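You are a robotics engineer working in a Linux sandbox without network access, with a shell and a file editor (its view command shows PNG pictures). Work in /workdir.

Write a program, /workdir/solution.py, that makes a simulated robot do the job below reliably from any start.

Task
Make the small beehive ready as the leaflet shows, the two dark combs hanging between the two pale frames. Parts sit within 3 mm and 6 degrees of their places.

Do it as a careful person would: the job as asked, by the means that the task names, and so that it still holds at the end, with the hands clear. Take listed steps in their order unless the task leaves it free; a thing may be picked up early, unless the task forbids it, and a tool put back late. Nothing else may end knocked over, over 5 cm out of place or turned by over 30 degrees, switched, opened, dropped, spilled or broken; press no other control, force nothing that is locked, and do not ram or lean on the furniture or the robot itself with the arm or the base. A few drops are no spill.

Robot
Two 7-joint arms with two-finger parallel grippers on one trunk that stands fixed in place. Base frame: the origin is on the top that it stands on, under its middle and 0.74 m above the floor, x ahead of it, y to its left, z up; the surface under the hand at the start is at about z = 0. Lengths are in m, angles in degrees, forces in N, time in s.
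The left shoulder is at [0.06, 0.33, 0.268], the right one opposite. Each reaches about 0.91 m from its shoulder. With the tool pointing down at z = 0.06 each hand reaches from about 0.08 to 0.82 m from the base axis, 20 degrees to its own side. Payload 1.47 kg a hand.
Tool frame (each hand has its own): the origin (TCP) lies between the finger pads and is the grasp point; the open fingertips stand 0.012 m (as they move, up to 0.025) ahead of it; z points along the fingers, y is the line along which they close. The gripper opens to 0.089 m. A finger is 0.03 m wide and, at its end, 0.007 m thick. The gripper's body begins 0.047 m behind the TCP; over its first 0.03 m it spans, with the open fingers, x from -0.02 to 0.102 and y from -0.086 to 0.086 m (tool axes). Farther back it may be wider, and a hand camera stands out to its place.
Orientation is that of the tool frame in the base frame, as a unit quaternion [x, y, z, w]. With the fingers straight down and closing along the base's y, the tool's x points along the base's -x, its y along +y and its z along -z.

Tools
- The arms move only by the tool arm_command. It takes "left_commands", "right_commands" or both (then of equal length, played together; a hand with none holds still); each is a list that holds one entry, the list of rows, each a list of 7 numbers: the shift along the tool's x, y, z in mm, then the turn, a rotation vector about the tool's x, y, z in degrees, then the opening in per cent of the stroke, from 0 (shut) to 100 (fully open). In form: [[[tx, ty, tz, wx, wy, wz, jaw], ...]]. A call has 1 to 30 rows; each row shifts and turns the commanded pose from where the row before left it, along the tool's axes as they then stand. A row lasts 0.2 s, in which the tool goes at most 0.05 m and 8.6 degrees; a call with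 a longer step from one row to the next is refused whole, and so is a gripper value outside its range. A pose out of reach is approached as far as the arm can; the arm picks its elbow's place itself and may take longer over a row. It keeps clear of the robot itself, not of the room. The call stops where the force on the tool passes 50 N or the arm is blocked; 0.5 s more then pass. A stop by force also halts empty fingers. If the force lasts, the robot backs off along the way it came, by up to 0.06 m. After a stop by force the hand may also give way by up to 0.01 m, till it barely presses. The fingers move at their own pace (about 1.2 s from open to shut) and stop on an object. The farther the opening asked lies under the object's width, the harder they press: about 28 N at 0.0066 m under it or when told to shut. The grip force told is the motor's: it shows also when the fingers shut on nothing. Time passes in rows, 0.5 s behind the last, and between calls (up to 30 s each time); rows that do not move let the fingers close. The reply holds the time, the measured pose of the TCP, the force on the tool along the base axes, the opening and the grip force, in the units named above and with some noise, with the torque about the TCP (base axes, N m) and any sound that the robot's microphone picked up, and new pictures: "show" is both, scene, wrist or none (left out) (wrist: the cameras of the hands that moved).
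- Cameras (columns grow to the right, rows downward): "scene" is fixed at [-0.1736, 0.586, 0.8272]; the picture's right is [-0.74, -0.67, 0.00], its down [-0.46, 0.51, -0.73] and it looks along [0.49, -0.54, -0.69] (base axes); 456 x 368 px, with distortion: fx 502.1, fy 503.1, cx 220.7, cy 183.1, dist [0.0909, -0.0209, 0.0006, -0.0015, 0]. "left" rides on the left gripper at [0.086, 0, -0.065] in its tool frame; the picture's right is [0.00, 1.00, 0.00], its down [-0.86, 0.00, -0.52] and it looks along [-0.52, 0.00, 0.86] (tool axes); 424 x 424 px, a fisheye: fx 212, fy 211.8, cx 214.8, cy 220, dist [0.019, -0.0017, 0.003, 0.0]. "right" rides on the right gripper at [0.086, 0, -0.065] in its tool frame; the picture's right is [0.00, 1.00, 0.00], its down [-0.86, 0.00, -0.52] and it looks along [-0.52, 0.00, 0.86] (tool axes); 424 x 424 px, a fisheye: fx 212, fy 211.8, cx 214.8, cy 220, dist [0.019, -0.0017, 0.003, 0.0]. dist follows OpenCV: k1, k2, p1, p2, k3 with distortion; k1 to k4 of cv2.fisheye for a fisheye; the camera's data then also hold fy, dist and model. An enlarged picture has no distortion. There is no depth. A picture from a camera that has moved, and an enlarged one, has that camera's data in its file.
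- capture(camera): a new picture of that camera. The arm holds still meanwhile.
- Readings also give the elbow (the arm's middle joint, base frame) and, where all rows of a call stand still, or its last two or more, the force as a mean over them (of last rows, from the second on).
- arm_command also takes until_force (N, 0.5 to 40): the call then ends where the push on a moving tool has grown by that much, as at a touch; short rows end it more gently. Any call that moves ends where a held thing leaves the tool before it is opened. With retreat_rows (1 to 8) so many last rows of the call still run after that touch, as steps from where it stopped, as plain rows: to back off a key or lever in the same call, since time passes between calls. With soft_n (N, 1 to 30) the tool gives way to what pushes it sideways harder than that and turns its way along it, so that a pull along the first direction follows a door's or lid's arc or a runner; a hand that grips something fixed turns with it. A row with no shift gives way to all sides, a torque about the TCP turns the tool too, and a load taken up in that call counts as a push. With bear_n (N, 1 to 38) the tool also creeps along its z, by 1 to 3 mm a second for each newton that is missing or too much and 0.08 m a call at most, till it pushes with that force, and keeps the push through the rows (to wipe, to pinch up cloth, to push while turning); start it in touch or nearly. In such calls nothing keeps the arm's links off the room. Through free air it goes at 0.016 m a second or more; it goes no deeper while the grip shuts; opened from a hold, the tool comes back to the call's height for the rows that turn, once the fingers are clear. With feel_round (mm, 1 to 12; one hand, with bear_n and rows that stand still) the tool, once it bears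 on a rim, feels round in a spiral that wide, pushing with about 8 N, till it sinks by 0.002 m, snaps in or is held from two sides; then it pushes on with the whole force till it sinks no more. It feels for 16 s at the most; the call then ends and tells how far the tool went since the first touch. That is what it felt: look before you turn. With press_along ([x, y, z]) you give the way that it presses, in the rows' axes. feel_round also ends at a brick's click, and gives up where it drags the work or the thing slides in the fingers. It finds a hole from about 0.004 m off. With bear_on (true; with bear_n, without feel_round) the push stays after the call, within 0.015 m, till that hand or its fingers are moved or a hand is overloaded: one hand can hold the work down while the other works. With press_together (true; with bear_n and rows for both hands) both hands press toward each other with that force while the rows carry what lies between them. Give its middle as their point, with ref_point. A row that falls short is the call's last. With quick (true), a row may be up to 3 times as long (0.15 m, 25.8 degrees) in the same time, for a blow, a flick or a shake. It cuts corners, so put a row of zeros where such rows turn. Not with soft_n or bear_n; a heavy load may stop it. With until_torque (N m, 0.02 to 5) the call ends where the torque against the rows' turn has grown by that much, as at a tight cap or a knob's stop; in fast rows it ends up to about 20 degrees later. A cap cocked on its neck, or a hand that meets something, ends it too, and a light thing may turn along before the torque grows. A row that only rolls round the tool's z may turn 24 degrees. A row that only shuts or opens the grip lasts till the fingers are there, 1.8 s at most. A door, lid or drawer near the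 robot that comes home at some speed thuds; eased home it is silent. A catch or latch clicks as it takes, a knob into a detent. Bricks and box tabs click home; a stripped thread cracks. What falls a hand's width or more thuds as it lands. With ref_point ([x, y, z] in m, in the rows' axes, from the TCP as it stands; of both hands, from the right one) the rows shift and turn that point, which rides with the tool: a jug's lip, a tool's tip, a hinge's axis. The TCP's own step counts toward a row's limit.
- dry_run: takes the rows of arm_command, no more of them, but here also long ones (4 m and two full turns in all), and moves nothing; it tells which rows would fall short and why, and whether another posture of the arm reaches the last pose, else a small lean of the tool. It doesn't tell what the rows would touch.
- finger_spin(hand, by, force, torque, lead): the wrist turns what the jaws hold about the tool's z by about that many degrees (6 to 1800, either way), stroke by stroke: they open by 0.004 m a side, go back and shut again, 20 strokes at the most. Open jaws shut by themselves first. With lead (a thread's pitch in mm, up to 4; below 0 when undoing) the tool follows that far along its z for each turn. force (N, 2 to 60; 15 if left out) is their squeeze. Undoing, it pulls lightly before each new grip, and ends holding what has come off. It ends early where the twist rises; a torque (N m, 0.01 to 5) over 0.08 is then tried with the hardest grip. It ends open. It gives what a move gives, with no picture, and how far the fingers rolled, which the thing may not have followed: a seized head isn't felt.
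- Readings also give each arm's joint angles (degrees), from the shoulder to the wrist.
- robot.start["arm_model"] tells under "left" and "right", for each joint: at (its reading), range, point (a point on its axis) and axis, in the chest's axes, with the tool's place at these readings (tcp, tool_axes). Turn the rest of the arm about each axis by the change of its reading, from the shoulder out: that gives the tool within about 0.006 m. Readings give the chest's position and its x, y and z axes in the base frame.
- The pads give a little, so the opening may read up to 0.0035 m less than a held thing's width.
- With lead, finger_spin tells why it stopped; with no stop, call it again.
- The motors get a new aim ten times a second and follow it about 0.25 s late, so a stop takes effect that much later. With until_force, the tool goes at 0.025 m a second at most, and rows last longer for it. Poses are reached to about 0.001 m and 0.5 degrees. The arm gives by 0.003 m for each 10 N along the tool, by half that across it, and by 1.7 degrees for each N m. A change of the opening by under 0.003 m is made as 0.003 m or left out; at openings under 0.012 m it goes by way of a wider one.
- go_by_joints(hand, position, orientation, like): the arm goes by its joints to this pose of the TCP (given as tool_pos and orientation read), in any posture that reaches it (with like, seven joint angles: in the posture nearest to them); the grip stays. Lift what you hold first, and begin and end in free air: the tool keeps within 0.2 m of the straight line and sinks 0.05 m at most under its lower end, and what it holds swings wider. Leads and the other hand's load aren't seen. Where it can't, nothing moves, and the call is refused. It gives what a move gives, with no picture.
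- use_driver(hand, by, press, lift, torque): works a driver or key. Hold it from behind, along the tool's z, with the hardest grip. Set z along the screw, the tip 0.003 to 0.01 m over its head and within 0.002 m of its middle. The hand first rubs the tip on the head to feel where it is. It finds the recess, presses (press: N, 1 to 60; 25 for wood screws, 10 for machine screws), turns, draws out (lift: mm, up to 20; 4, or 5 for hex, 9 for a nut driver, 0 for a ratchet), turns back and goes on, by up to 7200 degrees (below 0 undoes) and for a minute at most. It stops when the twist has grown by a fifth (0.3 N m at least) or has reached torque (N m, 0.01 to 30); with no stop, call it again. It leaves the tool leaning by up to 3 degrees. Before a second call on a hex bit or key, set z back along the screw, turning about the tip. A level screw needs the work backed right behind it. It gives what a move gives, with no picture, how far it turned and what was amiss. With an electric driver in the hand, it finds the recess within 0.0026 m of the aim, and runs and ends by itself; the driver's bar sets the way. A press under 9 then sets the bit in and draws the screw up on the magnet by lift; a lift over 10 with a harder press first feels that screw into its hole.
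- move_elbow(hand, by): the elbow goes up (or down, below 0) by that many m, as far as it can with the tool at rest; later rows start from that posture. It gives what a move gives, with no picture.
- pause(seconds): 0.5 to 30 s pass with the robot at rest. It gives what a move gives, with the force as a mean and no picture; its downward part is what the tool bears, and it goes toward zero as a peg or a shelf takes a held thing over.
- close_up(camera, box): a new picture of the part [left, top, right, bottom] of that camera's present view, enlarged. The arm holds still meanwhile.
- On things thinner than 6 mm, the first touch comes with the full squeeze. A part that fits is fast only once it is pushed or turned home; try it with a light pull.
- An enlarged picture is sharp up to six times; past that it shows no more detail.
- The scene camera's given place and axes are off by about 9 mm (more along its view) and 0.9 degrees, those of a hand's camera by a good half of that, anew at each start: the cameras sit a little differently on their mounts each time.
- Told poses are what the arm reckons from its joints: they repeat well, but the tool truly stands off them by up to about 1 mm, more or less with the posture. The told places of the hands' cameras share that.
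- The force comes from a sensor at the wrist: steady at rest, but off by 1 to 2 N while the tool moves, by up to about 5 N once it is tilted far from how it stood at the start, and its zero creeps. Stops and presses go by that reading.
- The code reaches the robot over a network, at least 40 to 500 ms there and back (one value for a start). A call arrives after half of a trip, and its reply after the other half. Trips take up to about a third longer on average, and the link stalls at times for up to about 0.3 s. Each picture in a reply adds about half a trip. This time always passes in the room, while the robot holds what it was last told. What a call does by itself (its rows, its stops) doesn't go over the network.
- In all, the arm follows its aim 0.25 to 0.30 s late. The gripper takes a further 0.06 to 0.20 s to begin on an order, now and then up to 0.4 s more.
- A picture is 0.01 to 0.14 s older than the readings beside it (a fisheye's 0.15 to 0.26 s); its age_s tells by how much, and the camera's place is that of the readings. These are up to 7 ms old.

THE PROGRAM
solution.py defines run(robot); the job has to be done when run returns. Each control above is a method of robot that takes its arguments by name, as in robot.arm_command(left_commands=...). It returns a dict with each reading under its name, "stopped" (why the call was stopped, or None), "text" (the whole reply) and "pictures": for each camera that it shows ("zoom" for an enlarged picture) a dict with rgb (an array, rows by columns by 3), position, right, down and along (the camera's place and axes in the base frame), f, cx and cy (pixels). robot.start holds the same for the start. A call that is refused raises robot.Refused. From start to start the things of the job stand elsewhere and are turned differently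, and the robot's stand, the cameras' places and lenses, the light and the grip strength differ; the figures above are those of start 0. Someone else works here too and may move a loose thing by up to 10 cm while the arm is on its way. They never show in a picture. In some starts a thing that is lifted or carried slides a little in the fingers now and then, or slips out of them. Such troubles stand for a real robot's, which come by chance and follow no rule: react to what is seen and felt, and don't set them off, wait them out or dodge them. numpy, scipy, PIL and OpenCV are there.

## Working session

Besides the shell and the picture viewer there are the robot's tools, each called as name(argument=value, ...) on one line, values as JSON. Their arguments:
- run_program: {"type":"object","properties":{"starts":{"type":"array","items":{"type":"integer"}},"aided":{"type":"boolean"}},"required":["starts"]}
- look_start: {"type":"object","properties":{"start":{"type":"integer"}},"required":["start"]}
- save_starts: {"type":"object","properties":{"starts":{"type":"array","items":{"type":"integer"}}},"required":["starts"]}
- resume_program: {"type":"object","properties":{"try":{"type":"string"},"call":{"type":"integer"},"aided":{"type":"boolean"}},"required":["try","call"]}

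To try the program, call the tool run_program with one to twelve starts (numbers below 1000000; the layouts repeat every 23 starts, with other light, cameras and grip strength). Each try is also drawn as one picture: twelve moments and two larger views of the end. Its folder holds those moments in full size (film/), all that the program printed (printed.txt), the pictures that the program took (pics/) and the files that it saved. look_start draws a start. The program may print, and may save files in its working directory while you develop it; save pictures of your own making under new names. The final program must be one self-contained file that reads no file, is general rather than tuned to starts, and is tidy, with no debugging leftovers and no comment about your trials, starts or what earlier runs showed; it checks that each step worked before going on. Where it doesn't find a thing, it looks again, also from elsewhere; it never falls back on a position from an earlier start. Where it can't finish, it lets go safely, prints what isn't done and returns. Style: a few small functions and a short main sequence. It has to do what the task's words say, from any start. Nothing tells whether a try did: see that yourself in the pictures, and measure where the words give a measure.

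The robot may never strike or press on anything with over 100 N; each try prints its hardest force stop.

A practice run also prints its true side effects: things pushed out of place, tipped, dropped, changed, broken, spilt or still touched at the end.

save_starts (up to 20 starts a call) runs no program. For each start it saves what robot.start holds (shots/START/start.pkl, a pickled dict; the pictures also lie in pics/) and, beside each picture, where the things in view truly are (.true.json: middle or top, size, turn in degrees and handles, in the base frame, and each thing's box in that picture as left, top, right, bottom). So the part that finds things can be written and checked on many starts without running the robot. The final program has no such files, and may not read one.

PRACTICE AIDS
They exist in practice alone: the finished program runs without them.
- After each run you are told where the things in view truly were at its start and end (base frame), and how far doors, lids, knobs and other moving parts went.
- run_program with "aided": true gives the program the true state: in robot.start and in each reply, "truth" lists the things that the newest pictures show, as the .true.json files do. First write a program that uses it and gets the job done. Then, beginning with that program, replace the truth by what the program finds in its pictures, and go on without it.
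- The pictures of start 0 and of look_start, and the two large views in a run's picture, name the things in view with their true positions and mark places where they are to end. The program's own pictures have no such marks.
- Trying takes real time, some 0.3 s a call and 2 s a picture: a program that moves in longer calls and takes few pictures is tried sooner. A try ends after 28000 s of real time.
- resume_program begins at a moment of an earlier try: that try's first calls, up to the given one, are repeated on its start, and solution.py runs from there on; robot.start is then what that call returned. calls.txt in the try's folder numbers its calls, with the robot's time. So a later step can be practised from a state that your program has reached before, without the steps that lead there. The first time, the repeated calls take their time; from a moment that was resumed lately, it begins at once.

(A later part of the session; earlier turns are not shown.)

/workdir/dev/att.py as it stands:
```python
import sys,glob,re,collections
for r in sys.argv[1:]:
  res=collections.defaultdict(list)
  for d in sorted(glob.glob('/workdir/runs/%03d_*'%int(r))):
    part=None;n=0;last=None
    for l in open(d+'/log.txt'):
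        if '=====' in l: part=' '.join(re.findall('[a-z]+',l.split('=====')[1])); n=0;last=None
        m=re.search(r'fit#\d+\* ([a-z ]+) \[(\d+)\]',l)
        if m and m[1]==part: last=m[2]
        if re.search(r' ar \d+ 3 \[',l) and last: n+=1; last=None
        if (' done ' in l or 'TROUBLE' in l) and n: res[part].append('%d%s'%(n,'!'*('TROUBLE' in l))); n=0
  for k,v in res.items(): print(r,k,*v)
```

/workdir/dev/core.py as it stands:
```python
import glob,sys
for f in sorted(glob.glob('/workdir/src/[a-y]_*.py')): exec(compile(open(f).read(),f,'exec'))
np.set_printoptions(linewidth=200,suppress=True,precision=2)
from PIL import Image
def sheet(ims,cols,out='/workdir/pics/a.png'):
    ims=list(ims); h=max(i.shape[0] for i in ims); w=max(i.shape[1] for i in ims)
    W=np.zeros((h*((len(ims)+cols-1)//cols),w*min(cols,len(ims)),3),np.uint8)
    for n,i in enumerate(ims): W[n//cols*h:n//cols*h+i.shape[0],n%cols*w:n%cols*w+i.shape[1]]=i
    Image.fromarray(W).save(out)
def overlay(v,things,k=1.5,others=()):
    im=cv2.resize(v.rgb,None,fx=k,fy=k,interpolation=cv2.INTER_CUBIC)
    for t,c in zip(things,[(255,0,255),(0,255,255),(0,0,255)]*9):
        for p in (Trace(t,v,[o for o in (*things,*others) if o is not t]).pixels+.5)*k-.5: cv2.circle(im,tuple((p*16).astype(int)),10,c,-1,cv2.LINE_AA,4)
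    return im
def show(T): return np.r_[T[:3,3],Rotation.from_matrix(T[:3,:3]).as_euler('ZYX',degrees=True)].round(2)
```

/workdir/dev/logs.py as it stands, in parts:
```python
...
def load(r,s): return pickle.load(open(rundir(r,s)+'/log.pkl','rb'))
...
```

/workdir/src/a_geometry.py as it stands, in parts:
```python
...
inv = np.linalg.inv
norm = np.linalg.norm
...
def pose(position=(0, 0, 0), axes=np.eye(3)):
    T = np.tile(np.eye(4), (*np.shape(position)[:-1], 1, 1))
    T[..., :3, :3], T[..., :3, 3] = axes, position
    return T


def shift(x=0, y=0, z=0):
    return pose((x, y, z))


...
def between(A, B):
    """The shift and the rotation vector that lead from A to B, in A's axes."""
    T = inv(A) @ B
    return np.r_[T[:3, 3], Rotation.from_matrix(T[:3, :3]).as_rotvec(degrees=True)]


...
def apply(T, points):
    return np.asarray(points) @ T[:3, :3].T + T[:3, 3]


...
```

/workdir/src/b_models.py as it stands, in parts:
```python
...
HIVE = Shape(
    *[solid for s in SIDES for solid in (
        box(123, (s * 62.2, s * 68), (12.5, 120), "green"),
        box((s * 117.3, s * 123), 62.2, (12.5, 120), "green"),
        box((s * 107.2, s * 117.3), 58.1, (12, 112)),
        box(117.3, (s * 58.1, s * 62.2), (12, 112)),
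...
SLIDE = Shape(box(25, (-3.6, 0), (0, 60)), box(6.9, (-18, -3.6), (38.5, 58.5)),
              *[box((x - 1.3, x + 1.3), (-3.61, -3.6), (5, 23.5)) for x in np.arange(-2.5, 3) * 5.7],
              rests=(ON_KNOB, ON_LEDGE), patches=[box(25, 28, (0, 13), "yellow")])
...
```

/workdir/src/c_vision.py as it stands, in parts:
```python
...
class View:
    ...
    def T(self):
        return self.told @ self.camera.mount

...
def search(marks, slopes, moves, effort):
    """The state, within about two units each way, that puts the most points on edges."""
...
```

```bash
cd /workdir/dev; export OMP_NUM_THREADS=1; python3 ev.py 27 | cut -c1-150; python3 att.py 27 | cut -c1-200 | tail -14
```

```text
--- 25 end 957
  758 bung  179.9] gap 35.5 F [-0.4 -0.5 0.6] STOP row 2 (right hand): it sank and bears again, or is held from two sides
  836 MOVED hive box [-4.  0.  0.] 0 since 807
  850 roof TROUBLE the fingers met something
  860 MOVED hive roof [-33. -39.   0.] -1 since 846
--- 26 end 1060
  315 float SLIP float by [ 0.3 2.3 -0.3] tilt 1 dyaw -1 z 132
  562 slide TROUBLE the fingers met something
  850 bung .1 179.8] gap 34.9 F [0.2 1.5 0.6] STOP row 2 (right hand): it sank and bears again, or is held from two sides
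  857 bung TROUBLE it does not sit right
--- 29 end 1010
  619 MOVED entrance slide [ 192. -403.    0.] 48 since 577
  883 bung .1 179.2] gap 34.7 F [-0.4 0.6 0.9] STOP row 2 (left hand): it sank and bears again, or is held from two sides
--- 31 end 1163
  222 excluder TROUBLE it would not go in
  552 float SLIP float by [ 1.4 -1.8 -0.6] tilt 0 dyaw 1 z 211
  866 slide SLIP entrance slide by [ 1.7 1.9 -0.7] tilt 30 dyaw 0 z 254
 1051 bung . 179.8] gap 35.5 F [-0.2 0.5 0.6] STOP row 2 (right hand): it sank and bears again, or is held from two sides
 1104 cage  -179.6] gap 23.2 F [-0.3 0.3 1.1] STOP row 2 (right hand): it sank and bears again, or is held from two sides
--- 33 end 1241
  856 bung  179.9] gap 35.2 F [-0.1 -0.8 0.8] STOP row 2 (right hand): it sank and bears again, or is held from two sides
  864 bung TROUBLE it does not sit right
  937 bung TROUBLE it is not where it was
--- 35 end 721
  384 float SLIP float by [-136.6 -49.1 193.9] tilt 100 dyaw -9 z 13
  384 float .0 F [-1. -7.2 0.6] [ 0 -11 2 124 1 68 -64] STOP stopped (left hand): the held thing left the tool heard: thud
  384 float TROUBLE it slipped out of the fingers
  448 float TROUBLE it is not to be seen
  585 float TROUBLE no arm can reach it
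--- 37 end 1324
  464 comb .5 297.4 141.5 -24.9 9.9 179.8] gap 0.0 F [-0.4 -0.1 0.1] STOP row 7 (left hand): the held thing left the tool
  464 comb TROUBLE it slipped out of the fingers
  539 comb TROUBLE the grip missed
 1092 bung TROUBLE it does not sit right
 1181 bung SLIP feed bung by [-0.2 0.5 4.7] tilt 0 dyaw 3 z 172
 1203 bung  -179.9] gap 34.8 F [-1.9 1.4 0.1] STOP row 2 (right hand): it sank and bears again, or is held from two sides
--- 38 end 851
  321 MOVED leaflet [3. 5. 0.] -1 since 285
  422 comb SLIP comb by [-0.2 -0.4 2.8] tilt 0 dyaw 0 z 196
  660 board SLIP crown board by [0.5 0.2 4.5] tilt 0 dyaw 0 z 175
  797 MOVED hive box [ 4. -2.  0.] 0 since 769
  823 roof SLIP roof by [1.3 0.3 3.2] tilt 1 dyaw 0 z 192
--- 40 end 534
  157 excluder TROUBLE it does not sit right
  230 excluder TROUBLE it is not where it was
--- 41 end 843
  416 comb SLIP comb by [0.3 0.5 4.2] tilt 0 dyaw 0 z 82
  654 MOVED leaflet [3. 2. 0.] -1 since 622
  739 MOVED hive box [-2.  3.  0.] 0 since 711
  784 cage  179.8] gap 23.4 F [-0.7 -0.1 0.6] STOP row 2 (right hand): it sank and bears again, or is held from two sides
--- 44 end 1096
  143 excluder SLIP queen excluder by [-0.2 -0.1 6.2] tilt 0 dyaw 0 z 209
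  423 comb SLIP comb by [-1. 2. -0.6] tilt 1 dyaw -0 z 84
  461 comb SLIP comb by [-1.3 -0.8 4.7] tilt 0 dyaw -0 z 207
  522 frame SLIP pale frame by [-0.5 0.8 2.1] tilt 1 dyaw -0 z 87
  584 MOVED entrance slide [-201. -486.    0.] -154 since 546
  857 bung 4 179.7] gap 36.1 F [-1.1 1.2 1. ] STOP row 2 (right hand): it sank and bears again, or is held from two sides
  862 MOVED hive box [ 2. -4.  0.] 1 since 842
  864 bung TROUBLE it does not sit right
 1064 roof SLIP roof by [-0.5 0.3 4.9] tilt 0 dyaw 0 z 181
--- 45 end 536
  526 slide TROUBLE the left arm has no free way
27 queen excluder 1 1 1 15! 15! 1 1 1 1 1 1! 1 1 3
27 feeder trough 1 1 1 1 1 1 1 1 1 1 1
27 float 1 1 1 1 1 1 1 1 1 1 1 1 1 1 1 1 1 1 1 1 1
27 pale frame 2 1 1 1 1 2 1 1 2 1 1 1 2 1 1 1 1 1 2 1
27 comb 1 1 1 1 1 1 1 3 1 1 1 1 1 1 1 1 1 1 1 1
27 entrance slide 7 4 4 4 14 9 1 1 4
27 crown board 1 1 1 1 1 2 1 1 2
27 feed bung 1 1! 1 1 1 1! 1! 1 1 1 1! 1
27 queen cage 1 1 1 1 1 1 1 1
27 roof 1 1 1 1 1 1 1 1
```

```bash
cd /workdir/dev; export OMP_NUM_THREADS=1; cat att.py; python3 att.py 25 | grep slide; awk '/===== entrance/,/===== crown/' ../runs/027_start41/log.txt | sed 's/  */ /g; s/\[ /[/g; s/ \]/]/g' | grep -v '\*' | cut -c1-130 | tail -62
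```

```text
import sys,glob,re,collections
for r in sys.argv[1:]:
  res=collections.defaultdict(list)
  for d in sorted(glob.glob('/workdir/runs/%03d_*'%int(r))):
    part=None;n=0;last=None
    for l in open(d+'/log.txt'):
        if '=====' in l: part=' '.join(re.findall('[a-z]+',l.split('=====')[1])); n=0;last=None
        m=re.search(r'fit#\d+\* ([a-z ]+) \[(\d+)\]',l)
        if m and m[1]==part: last=m[2]
        if re.search(r' ar \d+ 3 \[',l) and last: n+=1; last=None
        if (' done ' in l or 'TROUBLE' in l) and n: res[part].append('%d%s'%(n,'!'*('TROUBLE' in l))); n=0
  for k,v in res.items(): print(r,k,*v)
25 entrance slide 4 1 4! 15! 1 2 4 1 1 1 1
 533.2 l go 0 [592.8 373. 310.9 40.5 0.1 -179.5] gap 21.7 F [0.2 -0.4 0.] [-2 11 -2 89 0 80 36] 
 536.3 l go 0 [149.9 800. 400.2 0.2 -0. -179.9] gap 21.7 F [0.2 -0.6 -0.2] [-69 2 -10 86 0 92 -79] 
 538.9 r ar 1 [149.5 -799.8 399.8 0.2 -0.2 180.] gap 60.5 F [-0.7 0.5 -0.1] 
 541.0 r go 0 [597.4 -373.7 294.2 13.2 0.4 177.8] gap 60.5 F [-0.3 0.3 -0.3] [7 12 -12 92 0 76 -18] 
 543.9 r go 0 [264. 203.8 176.5 26.2 -0.2 -179.9] gap 60.5 F [-0.1 0. -0.4] [68 22 2 97 -1 61 44] 
 547.9 r ar 6 [261.9 204.6 65. 26.2 -0.2 178.8] gap 60.5 F [-0.5 0.3 -0.3] 
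 549.1 fit#286 entrance slide [75] share 0.88 d [-0. 0. 0. 0.1 0.1 -0.1] at [298.8 220.8 3.7 -63.6 -0.9 71.3] 
 549.1 fit#288 entrance slide [75] share 0.90 d [-0. -0. -0. -0. 0.1 -0.] at [298.8 220.8 3.6 -63.8 -0.5 71.2] 
 549.1 fit#289 entrance slide [74, 75] share 0.81 d [0.1 0. 0.1 0.2 0.1 -0.1] at [298.9 220.8 3.8 -63.7 -0.6 71.3] 
 550.4 r ar 1 [263.9 204. 49.2 26.2 -0.4 179.6] gap 60.5 F [-1. 0.1 -0.6] 
 551.2 r ar 1 [262.2 203.4 48.9 26.2 -0.5 179.4] gap 60.5 F [-0.7 0.4 -0.8] 
 552.1 r ar 1 [262.9 203.5 49.8 26.4 -0.3 179.3] gap 60.5 F [-0.4 0. -0.2] 
 554.5 r ar 9 4 [264. 203.8 25.8 26.2 -0.5 179.4] gap 60.5 F [-0.6 -0.3 -0.1] 
 556.3 r ar 1 [264. 203.8 26. 26.2 -0.4 179.6] gap 50.0 F [-0.6 -0.2 -0.2] 
 558.4 r ar 7 [264.1 204.2 49. 26.2 -0.4 179.6] gap 50.0 F [-0.5 0.2 -0.6] 
 561.6 r ar 12 [264.7 204.2 182.2 26.2 -0.5 179.4] gap 50.0 F [-0.5 0.1 -0.3] 
 563.7 r go 0 [380.1 -16.1 276.9 -90.1 35.5 -179.9] gap 50.0 F [-0.2 0.3 -0.4] [32 -19 1 137 41 49 99] 
 564.6 l ar 1 [150. 800. 400.1 0.2 -0. -179.9] gap 21.7 F [0. -0.2 0.] 
 567.2 l go 0 [480.1 473.9 374.8 41.7 -1.3 160.4] gap 21.7 F [0.2 -0.1 -0.1] [-22 -12 -6 109 18 77 11] 
 569.8 l go 0 [380. 69.8 344.6 89.9 35.4 180.] gap 21.7 F [0.2 0.5 -0.2] [23 -26 0 132 37 64 100] 
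 572.8 l ar 3 [380.4 44.4 309.5 89.8 35.3 -179.8] gap 21.7 F [0.1 0.1 0.2] 
 573.9 fit#292 entrance slide [77] share 0.74 d [0. 0.4 0.1 -0. 0. 0.1] at [379.2 -35.9 234.9 -179.5 -0.4 35.3] 
 573.9 fit#294 entrance slide [77] share 0.77 d [0. -0. 0. -0. 0.1 0.1] at [379.2 -35.8 235. -179.5 -0.4 35.4] 
 573.9 fit#295 entrance slide [76, 77] share 0.62 d [0.1 0.2 0. 0. -0. -0.1] at [379.3 -35.7 234.9 -179.6 -0.4 35.3] 
 575.2 l ar 1 [378.8 36.2 298.7 90.7 35.1 -179.2] gap 21.7 F [0.2 -0.2 0.1] 
 577.7 l ar 9 4 [379.4 21.7 278.8 90.7 35.1 -179.2] gap 21.7 F [-0.3 0.9 0.2] 
 578.9 l ar 1 [379.8 22. 279. 91. 35.3 -179.1] gap 14.0 F [1.9 0.2 0.3] 
 580.0 r ar 1 [380.3 -15.5 277.2 -90.2 35.6 -179.9] gap 59.5 F [0. 0.4 -0.1] 
 581.6 r ar 5 [380.2 -29.3 296.1 -90.2 35.6 -179.9] gap 59.5 F [-0.2 0.3 -0.1] 
 583.0 r ar 4 [379.6 -64.7 345.4 -90.2 35.5 -179.8] gap 59.5 F [-0.5 -0.2 -0.3] 
 586.5 r go 0 [483.8 -471.6 373.8 -41.9 -1.7 -161.9] gap 59.5 F [-0.8 0.4 -0.3] [-24 -12 -2 109 17 77 12] 
 589.3 r go 0 [149.5 -800.6 399.6 -0.1 0. 180.] gap 59.5 F [-0.5 0.3 -0.3] [-66 2 -14 86 0 92 -80] 
 593.3 l go 0 [293.2 -299.1 236.4 -99.5 0. -179.8] gap 14.0 F [0. -0.2 0.1] [69 46 2 49 -2 85 -29] 
 594.4 fit#297 hive [78] share 0.68 d [0. 0. 0. 0. 0. -0.] at [338.9 -219.2 0.1 -9.3 0. 0.] 
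 594.4 fit#299 hive [78] share 0.68 d [-0. -0. 0. 0. 0. 0.] at [338.9 -219.2 0.1 -9.3 0. 0.] 
 596.0 l ar 1 [283.5 -308.6 223.6 -99.4 0.1 -179.8] gap 14.0 F [0.2 -0.1 -0.2] 
 597.1 fit#301 hive [79] share 0.66 d [0. 0. 0. 0. 0. 0.] at [339. -219.3 -0.1 -9.2 0. 0.] 
 597.1 fit#303 hive [79] share 0.66 d [0. 0. -0. 0. 0. -0.] at [338.9 -219.3 -0.1 -9.2 0. 0.] 
 597.1 fit#305 entrance slide [78, 79] share 0.73 d [0. 0. -0. 0. 0. -0.] at [287.1 -286.9 155.4 -9.5 0. -0.1] 
 597.1 fit#307 entrance slide [78, 79] share 0.73 d [-0.1 0. 0. 0. -0. 0.] at [287.1 -286.7 155.1 -9.6 0. -0.2] 
 598.9 l ar 1 [283. -309.8 223.8 -98.9 0. -179.8] gap 14.0 F [0.3 -0.4 -0.1] 
 599.7 l ar 1 [284.7 -309.5 223.9 -98.9 0. -179.8] gap 14.0 F [0.2 -0.2 0.] 
 600.6 l ar 1 [283.1 -310. 224. -98.9 0. -179.8] gap 14.0 F [0.3 -0.1 0.] 
 605.2 l ar 20 5 [283.2 -309.4 125.5 -98.9 0.1 -179.8] gap 14.0 F [0.2 -0.4 -0.1] 
 606.3 fit#309 hive [80] share 0.58 d [-0. 0.1 -0. 0. 0. -0.] at [339. -219.2 -0.1 -9.4 0. 0.] 
 606.3 fit#311 hive [80] share 0.61 d [-0. 0. -0. 0. 0. 0.] at [338.9 -219. -0.4 -9.3 0. 0.] 
 606.3 fit#313 entrance slide [80] share 0.73 d [0.2 -0. -0.1 0. 0.2 -0.] at [287.1 -287.5 57. -8.9 0.1 -0.4] 
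 606.3 fit#315 entrance slide [80] share 0.67 d [0. 0. -0. 0. 0. 0.] at [287.1 -287.2 56.7 -8.8 0.1 -0.5] 
 608.0 l ar 1 [283.2 -307.7 120. -99.4 4.6 -179.7] gap 14.0 F [0.1 -0.1 -0.2] 
 611.0 l ar 12 3 [284. -307.3 102.4 -99.3 4.7 -179.7] gap 14.0 F [0.2 1.6 0.8] 
 611.9 l ar 1 [283.7 -304.3 104.2 -99.4 1.5 -179.8] gap 14.0 F [0.2 -0.1 0.1] 
 613.5 l ar 5 5 [284.2 -303.8 83.8 -99.3 1.6 -179.8] gap 14.0 F [0.3 0.3 -0.1] 
 614.8 l ar 15 3 [284.1 -303.7 82.5 -99.3 1.6 -179.8] gap 14.0 F [0.5 0.4 0.2] STOP row 4 (left hand): touch
 616.1 l ar 1 [284. -304.4 82.4 -99.3 1.6 -179.8] gap 19.9 F [0.5 -0.5 -0.2] 
 617.7 l ar 5 [284.1 -304.8 107.4 -99.3 1.6 -179.7] gap 19.9 F [0.4 -0.3 0.] 
 619.3 l ar 4 [283.2 -306.9 180.2 -99.3 1.6 -179.8] gap 19.9 F [0.5 0. 0.3] 
 620.4 fit#317 hive [81] share 0.67 d [-0. -0. 0. 0. 0. 0.] at [338.9 -219.3 0. -9.4 0. 0.] 
 620.4 fit#319 hive [81] share 0.68 d [0. 0. 0. 0. 0. 0.] at [338.9 -219.3 0. -9.4 0. 0.] 
 622.0 fit#321 entrance slide [82] share 0.67 d [0. 0. -0.1 0. -0.1 -0.] at [288.7 -280.8 11.1 -9.7 -0.2 1.1] 
 622.0 fit#323 entrance slide [82] share 0.68 d [0. 0. -0. -0. -0.1 0.] at [289. -280.1 11. -9.8 -0.3 2.5] 
 622.0 done entrance slide [0.5 -0.1 -0.4 1.1 -0.2 -0.3]
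 622.0 ===== crown board [78.3 -492.4 -0.9 -3.7 0. 0.]
```

```bash
cd /workdir/dev; export OMP_NUM_THREADS=1; cat > sl.py <<'EOF'
"""slide insertion attempts: believed and true place of the slide in hive axes"""
from logs import *
import re
r=int(sys.argv[1])
for s in sys.argv[2:]:
    L=load(r,s); print('---',s); on=False; hive=None; sl=None
    for l in L['lines']:
        if '=====' in l: on='slide' in l
        m=re.search(r'fit#(\d+) ',l)
        if m:
            f=L['fits'][int(m[1])]
            if f['name']=='hive': hive=f['T']
            if f['name']=='entrance slide': sl=f
        if on and re.search(r' ar \d+ [35] \[',l) and sl and sl['axes'] is not None:
            v=L['views'][sl['views'][-1]]; T=np.array(re.search(r'\[([^\]]*)\]',l)[1].split(),float); tool=pose(T[:3],Rotation.from_euler('ZYX',T[3:],degrees=True).as_matrix())
            P=tool@inv(v['T'])@sl['T']; tr={t['name']:t for t in v['truth']}
            e=apply(inv(hive),np.multiply(tr['entrance slide']['centre'],1000))-apply(inv(hive)@sl['T'],SLIDE.middle)
            h=tr.get('hive box'); eh=apply(inv(hive),np.multiply(h['centre'],1000))-HIVE.middle if h else None
            print(l.split()[0],l.split()[4],between(hive@shift(-40,-68.8,11.5),P).round(1),'slide err',e.round(1),'hive err',eh.round(1) if h else '',re.search(r'F (\[.*?\])',l)[1],'STOP'*('STOP' in l))
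EOF
python3 sl.py 27 33 26 37 | cut -c1-150
```

```text
--- 33
647.5 5 [-0.7 -4.6 47.   0.1  0.3  0.4] slide err [ 0.5 -1.8  0.5] hive err [-0.6 -0.7  0.1] [ 0.2  0.  -0.3] 
652.1 3 [ 0.2 -0.6 37.9  3.5 -0.2 -0. ] slide err [ 0.5 -2.7  0.7] hive err [-0.3 -0.9 -0. ] [-0.3  0.1  0.3] STOP
658.7 3 [-1.  -0.2 31.   2.1  0.  -0.2] slide err [ 0.1 -2.9 -0.9] hive err [-0.3 -0.7 -0.3] [-0.1 -0.3 -0.2] STOP
664.9 3 [-0.7 -0.9 38.1  4.  -0.   0.1] slide err [-0.1 -2.8  1. ] hive err [-0.7 -0.5  0.2] [ 0.1 -0.2  0.2] STOP
672.0 3 [ 0.3  1.  27.5  4.9  0.1 -0.3] slide err [-0.1 -1.7 -0.1] hive err [-0.6 -0.9 -0.3] [ 0.1 -0.4 -0.1] STOP
678.2 3 [ 0.7 -0.3 38.   4.3  0.1  0.3] slide err [ 0.1 -1.9  0.9] hive err [-0.5 -0.4  0. ] [-0.2  0.4  0.5] STOP
685.9 3 [ 1.  -0.7 38.4  4.9 -0.1 -0.6] slide err [-0.1 -2.   0.2] hive err [-0.6 -0.3  0.3] [-0.2  0.   0.3] STOP
693.1 3 [ 0.3  1.3 27.   4.6 -0.2 -0. ] slide err [ 0.2 -1.6  1. ] hive err [-0.5 -0.5  0.5] [-0.2 -0.6 -0.4] STOP
700.3 3 [-1.3 -2.1 38.7  4.7 -0.1  0.1] slide err [ 0.1 -1.3  0.6] hive err [-0.4 -0.7  0.2] [-0.5  0.2  0.5] STOP
708.0 3 [-1.6  0.4 37.6  4.5  0.3  0.2] slide err [ 0.2 -2.8  1. ] hive err [-0.7 -0.4  0.1] [-0.5 -0.2  0.4] STOP
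713.7 3 [ 0.8 -1.  38.4  4.3  0.1 -0.4] slide err [ 0.2 -2.   0.3] hive err [-0.9 -0.7 -0. ] [-0.3  0.3  0.3] STOP
720.0 3 [ 0.8  1.7 32.1  4.   0.1  0.1] slide err [-0.2 -2.9  1. ] hive err [-0.1 -0.8  0.3] [ 1.3 -0.9 -0.1] STOP
725.9 3 [-1.9 -0.7 38.8  4.2 -0.2 -0.3] slide err [ 0.8 -1.8  0.7] hive err [ 0.7 -0.6  0.5] [-0.2  0.2  0.2] STOP
734.3 3 [ 0.2 -3.1 38.7  4.5  0.1 -0.1] slide err [ 0.7 -1.3  0.6] hive err [ 0.7 -0.5  0. ] [-0.3 -0.1  0.2] STOP
741.3 3 [-0.   2.2 24.8  3.9  0.2  0. ] slide err [ 0.5 -2.6  0.4] hive err [ 0.7 -0.7 -0. ] [-0.3  1.1 -0.1] 
744.2 5 [-0.5  2.6  3.8  1.1  0.3 -0.1] slide err [ 0.5 -2.6  0.4] hive err [ 0.7 -0.7 -0. ] [-0.7  1.8  0.3] 
746.2 3 [-0.4  2.5  0.1  1.2  0.4 -0. ] slide err [ 0.5 -2.6  0.4] hive err [ 0.7 -0.7 -0. ] [0.2 1.1 0.3] STOP
--- 26
717.3 5 [-0.3 -7.1 45.6  0.3  0.   0.1] slide err [-1.1 -1.1  0.8] hive err [-0.5 -0.1  0.5] [-0.5 -0.3 -0.7] 
722.6 3 [ 0.3  0.6 34.4  4.3 -0.2  0.6] slide err [-0.3 -0.2  1.2] hive err [-0.8  1.   0.3] [-0.2  0.3 -0.3] STOP
727.8 3 [-0.6  0.6 37.   4.1  0.1 -0.3] slide err [-0.7 -0.8  0.8] hive err [-1.   0.6 -0.3] [ 0.5 -0.8 -0.5] STOP
732.8 3 [-0.2 -0.8 38.1  4.  -0.3  0.4] slide err [-0.2 -0.4  0.9] hive err [-1.4  1.3  0.2] [-0.3 -0.2  0.1] STOP
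740.8 3 [ 0.4  2.2 24.8  4.   0.2  0.2] slide err [-0.9 -0.9  0.3] hive err [-1.4  1.4  0.1] [ 0.1 -0.3  2. ] 
743.2 5 [-0.2  1.9  4.2  1.2  0.1  0.3] slide err [-0.9 -0.9  0.3] hive err [-1.4  1.4  0.1] [0.3 0.  0.6] 
745.2 3 [ 0.1  2.  -0.   1.1  0.1  0.1] slide err [-0.9 -0.9  0.3] hive err [-1.4  1.4  0.1] [ 0.3 -0.4  0.3] STOP
--- 37
870.4 5 [ 0.6 -5.6 45.3 -0.1  0.2 -0.3] slide err [-0.5 -2.4  0.1] hive err [-0.2 -1.5 -0.6] [-1.2  1.   0.1] 
877.0 3 [ 0.6  1.6 27.2  4.8 -0.2  0.5] slide err [-0.4 -1.8 -0.7] hive err [ 0.1 -0.9 -0.8] [-1.6  0.4 -0.4] STOP
883.2 3 [-0.9 -0.2 38.3  3.8 -0.1 -0.3] slide err [-0.7 -2.5  0.1] hive err [ 0.3 -0.8 -0.8] [-1.   0.5  0.1] STOP
889.2 3 [ 0.1 -0.7 38.3  3.8 -0.3  0.4] slide err [-0.2 -2.9 -0.7] hive err [ 0.4 -0.9 -1. ] [-1.1  0.8  0.7] STOP
898.2 3 [ 0.7  1.9 25.8  4.5 -0.  -0.2] slide err [-0.2 -2.4 -0.8] hive err [ 0.3 -0.9 -0.8] [-1.5 -0.1 -0.4] STOP
907.0 3 [ 0.1 -0.6 38.5  4.2 -0.  -0. ] slide err [-0.6 -2.8 -0.4] hive err [ 0.4 -1.  -0.8] [-1.1  0.9  0.5] STOP
916.3 3 [ 1.1 -0.3 38.3  5.6 -0.3 -0.7] slide err [-0.4 -1.8 -0.9] hive err [ 0.3 -0.9 -0.8] [-1.   0.7  0.5] STOP
922.5 3 [-0.1  0.1 38.3  4.2  0.4  0.3] slide err [-1.4 -3.2 -0.6] hive err [ 0.1 -1.1 -0.8] [-1.1  0.7  0.5] STOP
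930.4 3 [-1.  -2.7 38.9  1.9 -0.1  0.2] slide err [-0.4 -3.1 -1.4] hive err [ 0.3 -0.8 -0.7] [-1.4  0.7  0.5] STOP
938.9 3 [-0.9  2.4 24.2  3.8  0.3  0. ] slide err [-1.  -2.9 -0.7] hive err [ 0.1 -0.8 -0.9] [-1.3  0.3  1.3] 
941.5 5 [-0.6  2.1  3.7  0.6  0.4  0.1] slide err [-1.  -2.9 -0.7] hive err [ 0.1 -0.8 -0.9] [-1.   0.8 -0.2] 
943.8 3 [-0.9  2.6 -0.5  0.7  0.5  0.2] slide err [-1.  -2.9 -0.7] hive err [ 0.1 -0.8 -0.9] [-1.3  0.3  0.8] STOP
```

```bash
cd /workdir/dev; export OMP_NUM_THREADS=1; cat > acc.py <<'EOF'
"""logged results against the truth, in tool axes"""
from logs import *
import collections
NM={'pale frame':'foundation frame','comb':'comb frame','float':'cork float','roof':'hive roof','hive':'hive box'}
for r in sys.argv[1:]:
  res=collections.defaultdict(list); print('run',r)
  for d in sorted(glob.glob('/workdir/runs/%03d_*'%int(r))):
    L=pickle.load(open(d+'/log.pkl','rb')); G=collections.defaultdict(list)
    for f in L['fits']:
        if not f['effort'] and len(f['views'])<=2: G[tuple(f['views']),f['name']].append(f)
    for (vs,name),fs in G.items():
        f=fs[0] if len(fs)<2 or not fs[1]['share']-.1>fs[0]['share'] else fs[1]
        v=L['views'][vs[-1]]; tr=[t for t in v['truth'] or [] if t['name']==NM.get(name,name)]
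        if not tr or not f['share']>.4: continue
        m=apply(f['T'],globals()[f['shape']].middle); c=min((np.multiply(t['centre'],1000) for t in tr),key=lambda c:norm(c-m))
        if norm(c-m)>8: continue
        kind='held%d'%len(vs) if f['axes'] is not None else 'base' if not f['spread'][3] else 'check' if tuple(f['spread'])==(3,3,3,2,2,2) else 'take'
        if kind=='take' and len(vs)==1: continue
        if name=='hive': kind='fish' if v['picture'].get('model')=='fisheye' else 'zoom'
        res[name.split()[-1],kind].append([*(c-m)@v['T'][:3,:3],f['share']])
  for k in sorted(res):
    if k[1] in os.environ.get('KINDS','held1 take fish zoom base check'):
        a=np.array(res[k]); print('  %-9s %-6s n=%3d'%(*k,len(a)),'mean',a[:,:3].mean(0).round(1),'sd',a[:,:3].std(0).round(1),'share %.2f'%a[:,3].mean())
EOF
KINDS="held1 fish zoom base" python3 acc.py 25 27; for d in ../runs/027_*; do grep -h "fit#.* hive \[.*,.*,.*,.*,.*,.*\] share" $d/log.txt | sed 's/.*share/share/; s/ d .* at \[[^]]*\]//' | tr '\n' ' '; echo $d | sed 's/.*start//'; done
```

```text
run 25
  board     base   n= 45 mean [-0.9  0.4 -0.1] sd [0.9 0.7 0.6] share 0.71
  board     held1  n= 34 mean [-0.8  0.6  0.5] sd [0.5 0.8 0.4] share 0.60
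  bung      held1  n= 13 mean [-0.5  0.2  1.3] sd [0.4 0.6 0.5] share 0.60
  cage      held1  n=  9 mean [0.5 0.8 0.4] sd [0.4 0.6 0.5] share 0.65
  comb      held1  n= 30 mean [-0.1  0.2  0.3] sd [1.3 0.6 1.3] share 0.75
  excluder  held1  n= 13 mean [0.1 0.3 0.5] sd [0.7 0.7 0.4] share 0.73
  float     held1  n= 24 mean [-0.3  0.2  1. ] sd [0.6 0.4 0.5] share 0.74
  frame     held1  n= 39 mean [-1.4  0.2  1.2] sd [1.1 0.5 0.9] share 0.71
  hive      zoom   n=553 mean [-0.2  0.1  0.2] sd [0.7 0.9 0.4] share 0.73
  roof      held1  n=  9 mean [-0.3  0.5  1.6] sd [0.6 0.7 0.3] share 0.75
  slide     held1  n= 35 mean [-0.  -0.  -0.1] sd [1.7 0.7 1. ] share 0.74
  trough    base   n= 48 mean [-0.6  0.1  0.5] sd [0.7 0.6 0.4] share 0.66
  trough    held1  n= 12 mean [-0.4  0.1  1.2] sd [0.7 0.5 0.5] share 0.65
run 27
  board     base   n= 40 mean [-1.   0.1 -0.8] sd [0.9 0.8 0.7] share 0.73
  board     held1  n= 11 mean [-0.1  0.1 -0.7] sd [0.8 0.6 0.5] share 0.80
  bung      held1  n= 12 mean [ 0.5 -0.   0. ] sd [0.7 0.5 0.3] share 0.69
  cage      held1  n=  8 mean [ 0.9  0.1 -0.2] sd [1.3 0.7 0.9] share 0.78
  comb      held1  n= 22 mean [ 0.5 -0.1 -0.6] sd [0.8 0.7 0.6] share 0.81
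  excluder  held1  n= 44 mean [ 2.4 -0.3 -1.2] sd [1.4 0.5 0.9] share 0.75
  float     held1  n= 21 mean [ 0.5 -0.1  0.2] sd [0.5 0.5 0.4] share 0.75
  frame     held1  n= 25 mean [ 1.1 -0.1 -1. ] sd [0.7 0.5 0.6] share 0.80
  hive      fish   n= 31 mean [-0.2 -0.1 -0.2] sd [0.5 0.8 0.4] share 0.74
  hive      zoom   n=455 mean [ 0.1 -0.2 -0. ] sd [0.7 0.7 0.3] share 0.73
  roof      held1  n=  8 mean [0.8 0.2 0.6] sd [0.8 0.8 0.6] share 0.73
  slide     held1  n= 48 mean [ 1.8  0.4 -0.9] sd [0.8 0.6 0.4] share 0.74
  trough    base   n= 42 mean [ 0.4 -0.2 -0.9] sd [0.6 0.7 0.5] share 0.75
  trough    held1  n= 11 mean [ 0.5 -0.3  0.4] sd [0.7 0.3 0.3] share 0.77
share 0.69 [-3.4 -1.9 -8.7  0.6 -0.2  0. ] share 0.69 [ 1.1 -3.2  2.8 -0.1  0.1  0.3] 25
share 0.66 [-1.9 -0.2 -9.5 -0.4 -0.1  0.2] share 0.76 [ 0.5 -0.4 -2.2 -0.3 -0.   0.9] 26
share 0.64 [-7.9 -0.4  3.2 -0.4  0.4  0. ] share 0.72 [ 2.7 -1.   4.5 -0.1  0.1  0.3] 29
share 0.72 [ 1.9 -0.7 11.2 -0.1 -0.1 -0.1] share 0.68 [ 5.4  0.2 -6.3 -0.1 -0.4 -0. ] 31
share 0.75 [ 2.6 -3.8  5.6 -0.   0.3  0.4] share 0.66 [-0.5  1.4 -6.5 -0.3 -0.1 -0.2] 33
share 0.67 [-2.3  2.9  0.  -0.  -0.  -0.1] share 0.70 [ 1.9  3.7  9.8  0.4 -0.5 -0.4] 35
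share 0.70 [ 7.3 -0.5 -3.1 -0.2 -0.1  0.3] share 0.73 [ 0.  -1.9  6.2 -0.1 -0.2 -0.6] 37
share 0.72 [ 2.2 -1.5 -5.6 -0.4 -0.   0.1] share 0.72 [ -1.2  -3.4 -10.6  -0.2   0.1   0.4] 38
share 0.52 [ -2.5  -4.8 -10.8  -0.7   0.3  -0.2] 40
share 0.75 [-0.7 -1.7  9.9 -0.3 -0.6  0.3] share 0.68 [ 3.1  2.2 -9.6  0.1  0.1  0.3] 41
share 0.74 [ 2.4  3.4 11.6  0.2  0.6 -0.3] share 0.67 [ 1.4  0.8  3.3  0.1  0.  -0.4] 44
share 0.70 [ 0.3 -0.9  0.9  0.1  0.2  0.7] share 0.66 [ 3.5 -3.7 12.1  0.5 -0.5  0.6] 45
```

```bash
cd /workdir/dev; export OMP_NUM_THREADS=1; KINDS="held2 take check" python3 acc.py 27; awk '/===== queen ex/,/===== feeder/' ../runs/027_start40/log.txt | sed 's/  */ /g; s/\[ /[/g; s/ \]/]/g' | grep -v '\*' | cut -c1-130 | head -64 | tail -52;  grep -B8 -A3 "fit#.* hive \[.*,.*,.*,.*,.*,.*\] share" ../runs/027_start40/log.txt | sed 's/  */ /g; s/\[ /[/g; s/ \]/]/g' | cut -c1-150
```

```text
run 27
  board     check  n=  9 mean [ 0.3  0.1 -1.5] sd [0.6 0.5 0.3] share 0.86
  board     held2  n=  9 mean [ 0.   0.3 -0.7] sd [0.7 0.5 0.5] share 0.78
  board     take   n=  9 mean [ 0.1  0.1 -1.4] sd [0.7 0.6 0.4] share 0.81
  bung      check  n= 11 mean [ 0.4 -0.1 -0.3] sd [0.8 0.5 0.4] share 0.65
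  bung      held2  n= 12 mean [ 0.5 -0.1  0.1] sd [0.7 0.5 0.5] share 0.69
  bung      take   n= 12 mean [0.4 0.3 0.1] sd [0.6 0.6 0.5] share 0.58
  cage      check  n=  8 mean [-0.4 -0.2  0.5] sd [0.8 0.6 0.4] share 0.79
  cage      held2  n=  8 mean [ 1.   0.  -0.4] sd [0.8 0.5 0.8] share 0.74
  cage      take   n=  8 mean [-0.2  0.2  0.3] sd [0.6 0.8 0.5] share 0.59
  comb      check  n= 20 mean [-0.4 -0.1  0.5] sd [0.7 0.6 1.1] share 0.74
  comb      held2  n= 20 mean [ 0.8 -0.1 -0.9] sd [0.8 0.6 0.5] share 0.73
  comb      take   n= 20 mean [ 0.3  0.3 -0.3] sd [0.9 0.5 0.4] share 0.74
  excluder  check  n= 11 mean [-0.2 -0.3 -0.3] sd [0.5 0.7 0.2] share 0.78
  excluder  held2  n= 14 mean [ 1.2 -0.   0. ] sd [1.9 0.6 1.8] share 0.71
  excluder  take   n= 12 mean [ 0.6  0.1 -0.1] sd [1.6 0.5 0.2] share 0.71
  float     check  n= 21 mean [ 0.8  0.  -1.1] sd [0.4 0.5 0.3] share 0.77
  float     held2  n= 21 mean [ 0.5 -0.   0.2] sd [0.4 0.4 0.5] share 0.73
  float     take   n= 22 mean [ 0.2  0.1 -0.2] sd [0.7 0.6 0.5] share 0.62
  frame     check  n= 20 mean [ 0.3 -0.3 -0.2] sd [0.8 0.5 0.8] share 0.85
  frame     held2  n= 20 mean [ 0.9 -0.2 -0.7] sd [0.6 0.5 0.5] share 0.70
  frame     take   n= 20 mean [ 0.3  0.  -0.4] sd [0.9 0.5 0.3] share 0.73
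  roof      check  n=  8 mean [ 0.4 -0.5 -0.8] sd [0.9 0.6 0.4] share 0.78
  roof      held2  n=  8 mean [0.7 0.1 0.6] sd [0.8 0.6 0.7] share 0.66
  roof      take   n=  9 mean [ 0.2  0.  -0.9] sd [0.6 0.8 0.4] share 0.78
  slide     check  n=  9 mean [ 1.   0.4 -1.4] sd [0.8 0.6 0.5] share 0.69
  slide     held2  n=  9 mean [ 1.5  0.6 -0.8] sd [0.6 0.6 0.3] share 0.72
  slide     take   n= 23 mean [ 0.5  0.4 -1. ] sd [0.7 0.6 0.5] share 0.70
  trough    check  n= 11 mean [ 0.6 -0.2 -0.7] sd [0.8 0.5 0.4] share 0.72
  trough    held2  n= 11 mean [ 0.5 -0.4  0.3] sd [0.7 0.3 0.4] share 0.74
  trough    take   n= 11 mean [ 0.5  0.1 -0.5] sd [0.6 0.6 0.2] share 0.73
 123.2 l ar 10 [129.6 86.1 253.8 16.1 0.1 -179.6] gap 4.8 F [-0.3 0.5 -0.9] 
 125.5 l go 0 [250.2 -194.6 265.3 0. 0. -179.9] gap 4.8 F [-0.1 0.3 -0.8] [67 16 4 90 -1 74 71] 
 126.7 fit#16 hive [17] share 0.36 d [-0.5 -0. -0. 0. 0. -0.] at [239.7 -253.2 0.4 89.9 0. 0.] 
 126.7 fit#18 hive [17] share 0.52 d [-0. -0. 0. 0. 0. 0.] at [234.7 -253.2 0.3 89.9 0. 0.] 
 128.6 l ar 1 [239.9 -204.3 253.4 0. -0.1 180.] gap 4.8 F [-0.3 0.4 -0.5] 
 129.8 fit#20 hive [18] share 0.54 d [0. 0. 0. 0. 0. -0.] at [235. -252.9 0.7 89.9 0. 0.] 
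 129.8 fit#22 hive [18] share 0.54 d [0. -0. 0. 0. 0. 0.] at [235. -252.9 0.7 89.9 0. 0.] 
 129.8 fit#24 queen excluder [17, 18] share 0.65 d [-0.2 0. 0.2 -0. 0.1 0.] at [240.9 -204.2 155.8 -89.9 0.4 0.2] 
 129.8 fit#26 queen excluder [17, 18] share 0.66 d [-0. 0. 0. -0. 0. -0.] at [241.1 -204.4 155.9 -89.8 0.3 0.3] 
 131.9 l ar 1 [234.3 -203.8 252.6 -0. 0.3 179.7] gap 4.8 F [-0.4 0.3 -0.8] 
 134.7 l ar 10 5 [234.5 -204.5 208.1 -0. 0.3 179.7] gap 4.8 F [0. 0.3 -0.5] 
 135.9 fit#28 hive [19] share 0.50 d [0. -0. 0. 0. 0. 0.] at [235.2 -253.4 0.7 89.9 0. 0.] 
 135.9 fit#30 hive [19] share 0.50 d [0. -0. -0. 0. 0. -0.] at [235.2 -253.4 0.7 89.9 0. 0.] 
 135.9 fit#32 queen excluder [19] share 0.78 d [-0. -0. -0. -0. -0. -0.] at [235.2 -205.4 110.5 -89.9 0.1 -0.2] 
 135.9 fit#34 queen excluder [19] share 0.72 d [-0. -0. 0. -0. 0. -0.] at [238.5 -205.3 112.1 -89.9 0.1 0.8] 
 137.8 l ar 1 [234.3 -204.7 203.6 -0.5 -0.1 179.4] gap 4.8 F [-0.4 0.3 -0.6] 
 138.8 l ar 1 [232.6 -203.3 203.1 -0.5 -0.1 179.4] gap 4.8 F [-0.1 0.4 -0.4] 
 139.8 l ar 1 [233.7 -204.2 204.6 -0.5 -0.1 179.4] gap 4.8 F [-0.3 0.3 -0.6] 
 143.2 l ar 13 3 [233.6 -204.7 185. -0.5 -0.1 179.4] gap 4.8 F [-0.1 0.7 -0.7] 
 146.9 l ar 15 5 [233.8 -205.1 115. -0.5 -0.1 179.4] gap 4.8 F [-0.4 0.5 -0.5] 
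 149.2 l ar 15 3 [234.1 -205.5 110.4 -0.5 -0. 179.4] gap 4.8 F [-0.6 0.7 0.7] STOP row 8 (left hand): touch
 150.3 l ar 1 [234.1 -205.5 110.3 -0.5 -0. 179.4] gap 13.9 F [-0.3 0.7 0.1] 
 152.1 l ar 5 [234. -204.9 134.5 -0.5 -0. 179.4] gap 13.9 F [-0.1 0.3 -0.2] 
 153.5 l ar 3 [233.7 -203.6 194.5 -0.5 -0. 179.4] gap 13.9 F [-0.5 0.4 -0.3] 
 154.7 fit#36 hive [20] share 0.54 d [0. 0. 0. 0. 0. 0.] at [234.9 -252.9 0.7 89.9 0. 0.] 
 154.7 fit#38 hive [20] share 0.53 d [0. 0. 0. 0. 0. 0.] at [234.9 -252.9 0.7 89.9 0. 0.] 
 156.6 fit#40 queen excluder [21] share 0.26 d [0. -0. -0. 0. -0. -0.] at [235.3 -205. 12.9 -90.2 0. -0.1] 
 156.6 fit#42 queen excluder [21] share 0.27 d [-0. 0.1 -0. -0.1 -0.1 0.2] at [235.5 -208.7 13.4 -90.7 1.6 -0.5] 
 156.6 TROUBLE it does not sit right
 158.3 l ar 1 [233.8 -203.9 194.6 -0.5 -0. 179.4] gap 19.9 F [-0.4 0.4 -0.2] 
 160.4 l ar 7 [233.6 -203.9 254.9 -0.5 -0. 179.4] gap 19.9 F [-0.1 0.3 0.1] 
 163.6 l go 0 [530.1 316.6 342.5 -0.3 -0.3 -179.5] gap 19.9 F [-0.2 0.7 -0.1] [8 -2 -6 100 -1 81 2] 
 166.0 l go 0 [189.7 669.7 399.9 -0.1 0.1 180.] gap 19.9 F [-0.2 0.3 -0.3] [-68 -20 0 109 0 92 -69] 
 169.9 l go 0 [369.6 630.1 399.7 -0.1 -0. 179.9] gap 19.9 F [0. 0.3 -0.3] [-43 -7 -1 97 0 91 -44] 
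 173.9 l go 0 [420.3 371.1 400.3 -0.1 -0. 179.9] gap 19.9 F [0.2 0.3 0.] [-6 -21 0 109 0 92 -6] 
 177.2 l go 0 [440.2 99.2 399.3 -0.1 0.1 180.] gap 19.9 F [0. 0.6 -0.7] [30 -5 1 94 0 91 31] 
 180.3 l go 0 [200. 130.4 399.7 -0.1 -0.1 179.8] gap 19.9 F [0.2 0.2 0.2] [53 -43 1 124 1 98 54] 
 184.9 l go 0 [409.6 406.2 422.2 -0.1 -0. 179.9] gap 19.9 F [-0.2 0.2 0.] [-12 -20 0 105 0 95 -12] 
 187.9 l go 0 [151. 799.7 399.9 0. -0.1 180.] gap 19.9 F [-0.2 0.5 -0.1] [-67 2 -13 86 0 92 -80] 
 190.2 r go 0 [190.5 -670. 400.1 0.2 0. 179.9] gap 88.8 F [-0.5 0.4 0.1] [-68 -20 0 109 0 91 -69] 
 193.3 r go 0 [371.2 -629.6 400. 0.2 0.1 179.8] gap 88.8 F [-0.5 0.4 0.5] [-42 -7 -1 97 0 91 -44] 
 197.4 r go 0 [420.3 -371.1 399.9 -0.1 0. 180.] gap 88.8 F [-0.5 0.4 -0.3] [-7 -21 0 109 0 91 -6] 
 200.7 r go 0 [439.8 -100.3 400. 0. 0. 179.9] gap 88.8 F [0. 0.1 0.3] [29 -5 2 94 0 91 31] 
 204.7 r go 0 [200.6 -129.8 400.1 0. 0. 180.] gap 88.8 F [-0.3 0.5 0.1] [53 -42 1 124 1 98 54] 
 208.7 r go 0 [410.3 -406.2 421.8 -0.1 0. 180.] gap 88.8 F [-0.1 0.6 0.1] [-12 -20 0 105 0 95 -12] 
 211.1 r go 0 [149.6 -800.7 400.1 -0.1 -0.1 -180.] gap 88.8 F [-0.4 -0.2 -0.2] [-71 2 -8 86 0 92 -79] 
 211.1 fit#44 hive [31, 29, 30, 26] share 0.46 d [0. 0. -0.1 0. 0. -0.] at [235.2 -252.4 -0.8 89.9 0. 0.] 
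 211.1 fit#46 hive [31, 29, 30, 26] share 0.46 d [-0. -0. -0. 0. 0. 0.] at [235.1 -252.4 -1.2 89.9 0. 0.] 
 211.1 fit#48 roof [28, 27, 29, 31] share 0.76 d [0. 0. 0. 0. 0. -0.] at [421.5 -596.1 -0.5 84.2 0. 0.] 
 211.1 fit#50 roof [28, 27, 29, 31] share 0.75 d [-0. 0. 0. 0. 0. -0.] at [421.5 -596.1 -0.5 84.2 0. 0.] 
 211.1 fit#52 crown board [27, 28, 29, 31] share 0.79 d [-0. -0. -0. 0. 0. -0.] at [174.5 -480.1 -1. -172.5 0. 0.] 
 211.1 fit#54 crown board [27, 28, 29, 31] share 0.79 d [0. -0. 0. 0. 0. 0.] at [174.5 -480.1 -1. -172.4 0. 0.] 
 57.3 find leaflet share 0.00 None 1.6s
 65.2 r go 0 [358.7 -475.8 371.3 -38. 0.6 -177.1] gap 88.8 F [-0.4 0.4 0.4] [-20 -28 -6 119 0 88 13] 
 68.0 r go 0 [244.5 -233.6 270. -77.8 0.1 -179.8] gap 88.8 F [-0.2 0. 0.] [27 -57 0 152 0 84 105] 
 72.5 r go 0 [229.7 -260.7 209.9 22.1 0.1 -180.] gap 88.8 F [-0.3 0.3 -0.1] [22 -65 0 165 0 80 0] 
 77.1 r go 0 [258.7 -270.9 270. 122.3 -0.2 179.9] gap 88.8 F [-0.1 0.3 0.] [16 -57 0 152 1 85 -106] 
 78.3 fit#0* hive [12] share 0.56 d [4.3 6.1 -7.8 -0.6 -0.1 -0.1] at [238.1 -247.6 -7.8 89.7 0.6 -0.1] 
 78.3 fit#1* hive [13] share 0.52 d [0.8 -4. -7.2 0. -0.1 -0.2] at [234.6 -257. -7.3 89.6 -0. -0.1] 
 78.3 fit#2* hive [14] share 0.53 d [11.8 -4. -7.9 0.4 0.3 -0.3] at [245.2 -256.5 -7.9 89.5 -0.4 0.3] 
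 78.3 fit#3 hive [12, 13, 14, 7, 8, 9, 10, 11] share 0.52 d [0.1 0.2 -0. 0. 0. 0.4] at [240.7 -252.7 0. 89.9 0. 0.] [-2.5 -4.8 -10.8 -0.7 0.3 -0.2]
 82.6 r go 0 [343.6 -503.2 371.9 61.2 -0.4 179.9] gap 88.8 F [-0.4 0.5 -0.3] [-30 -28 -1 119 0 88 -92] 
 85.3 r go 0 [151.3 -799. 399.8 0.1 0.1 -180.] gap 88.8 F [-0.9 0.2 0.2] [-70 2 -10 86 0 92 -79] 
 85.3 fit#4 hive [2, 3, 4, 5, 6] share 0.47 d [0.1 0.5 0. 0. 0. 0.2] at [240.8 -252.2 0. 90.1 0. 0.] [1.2 0.5 -0.3 0.1 -0. -0.3]
```

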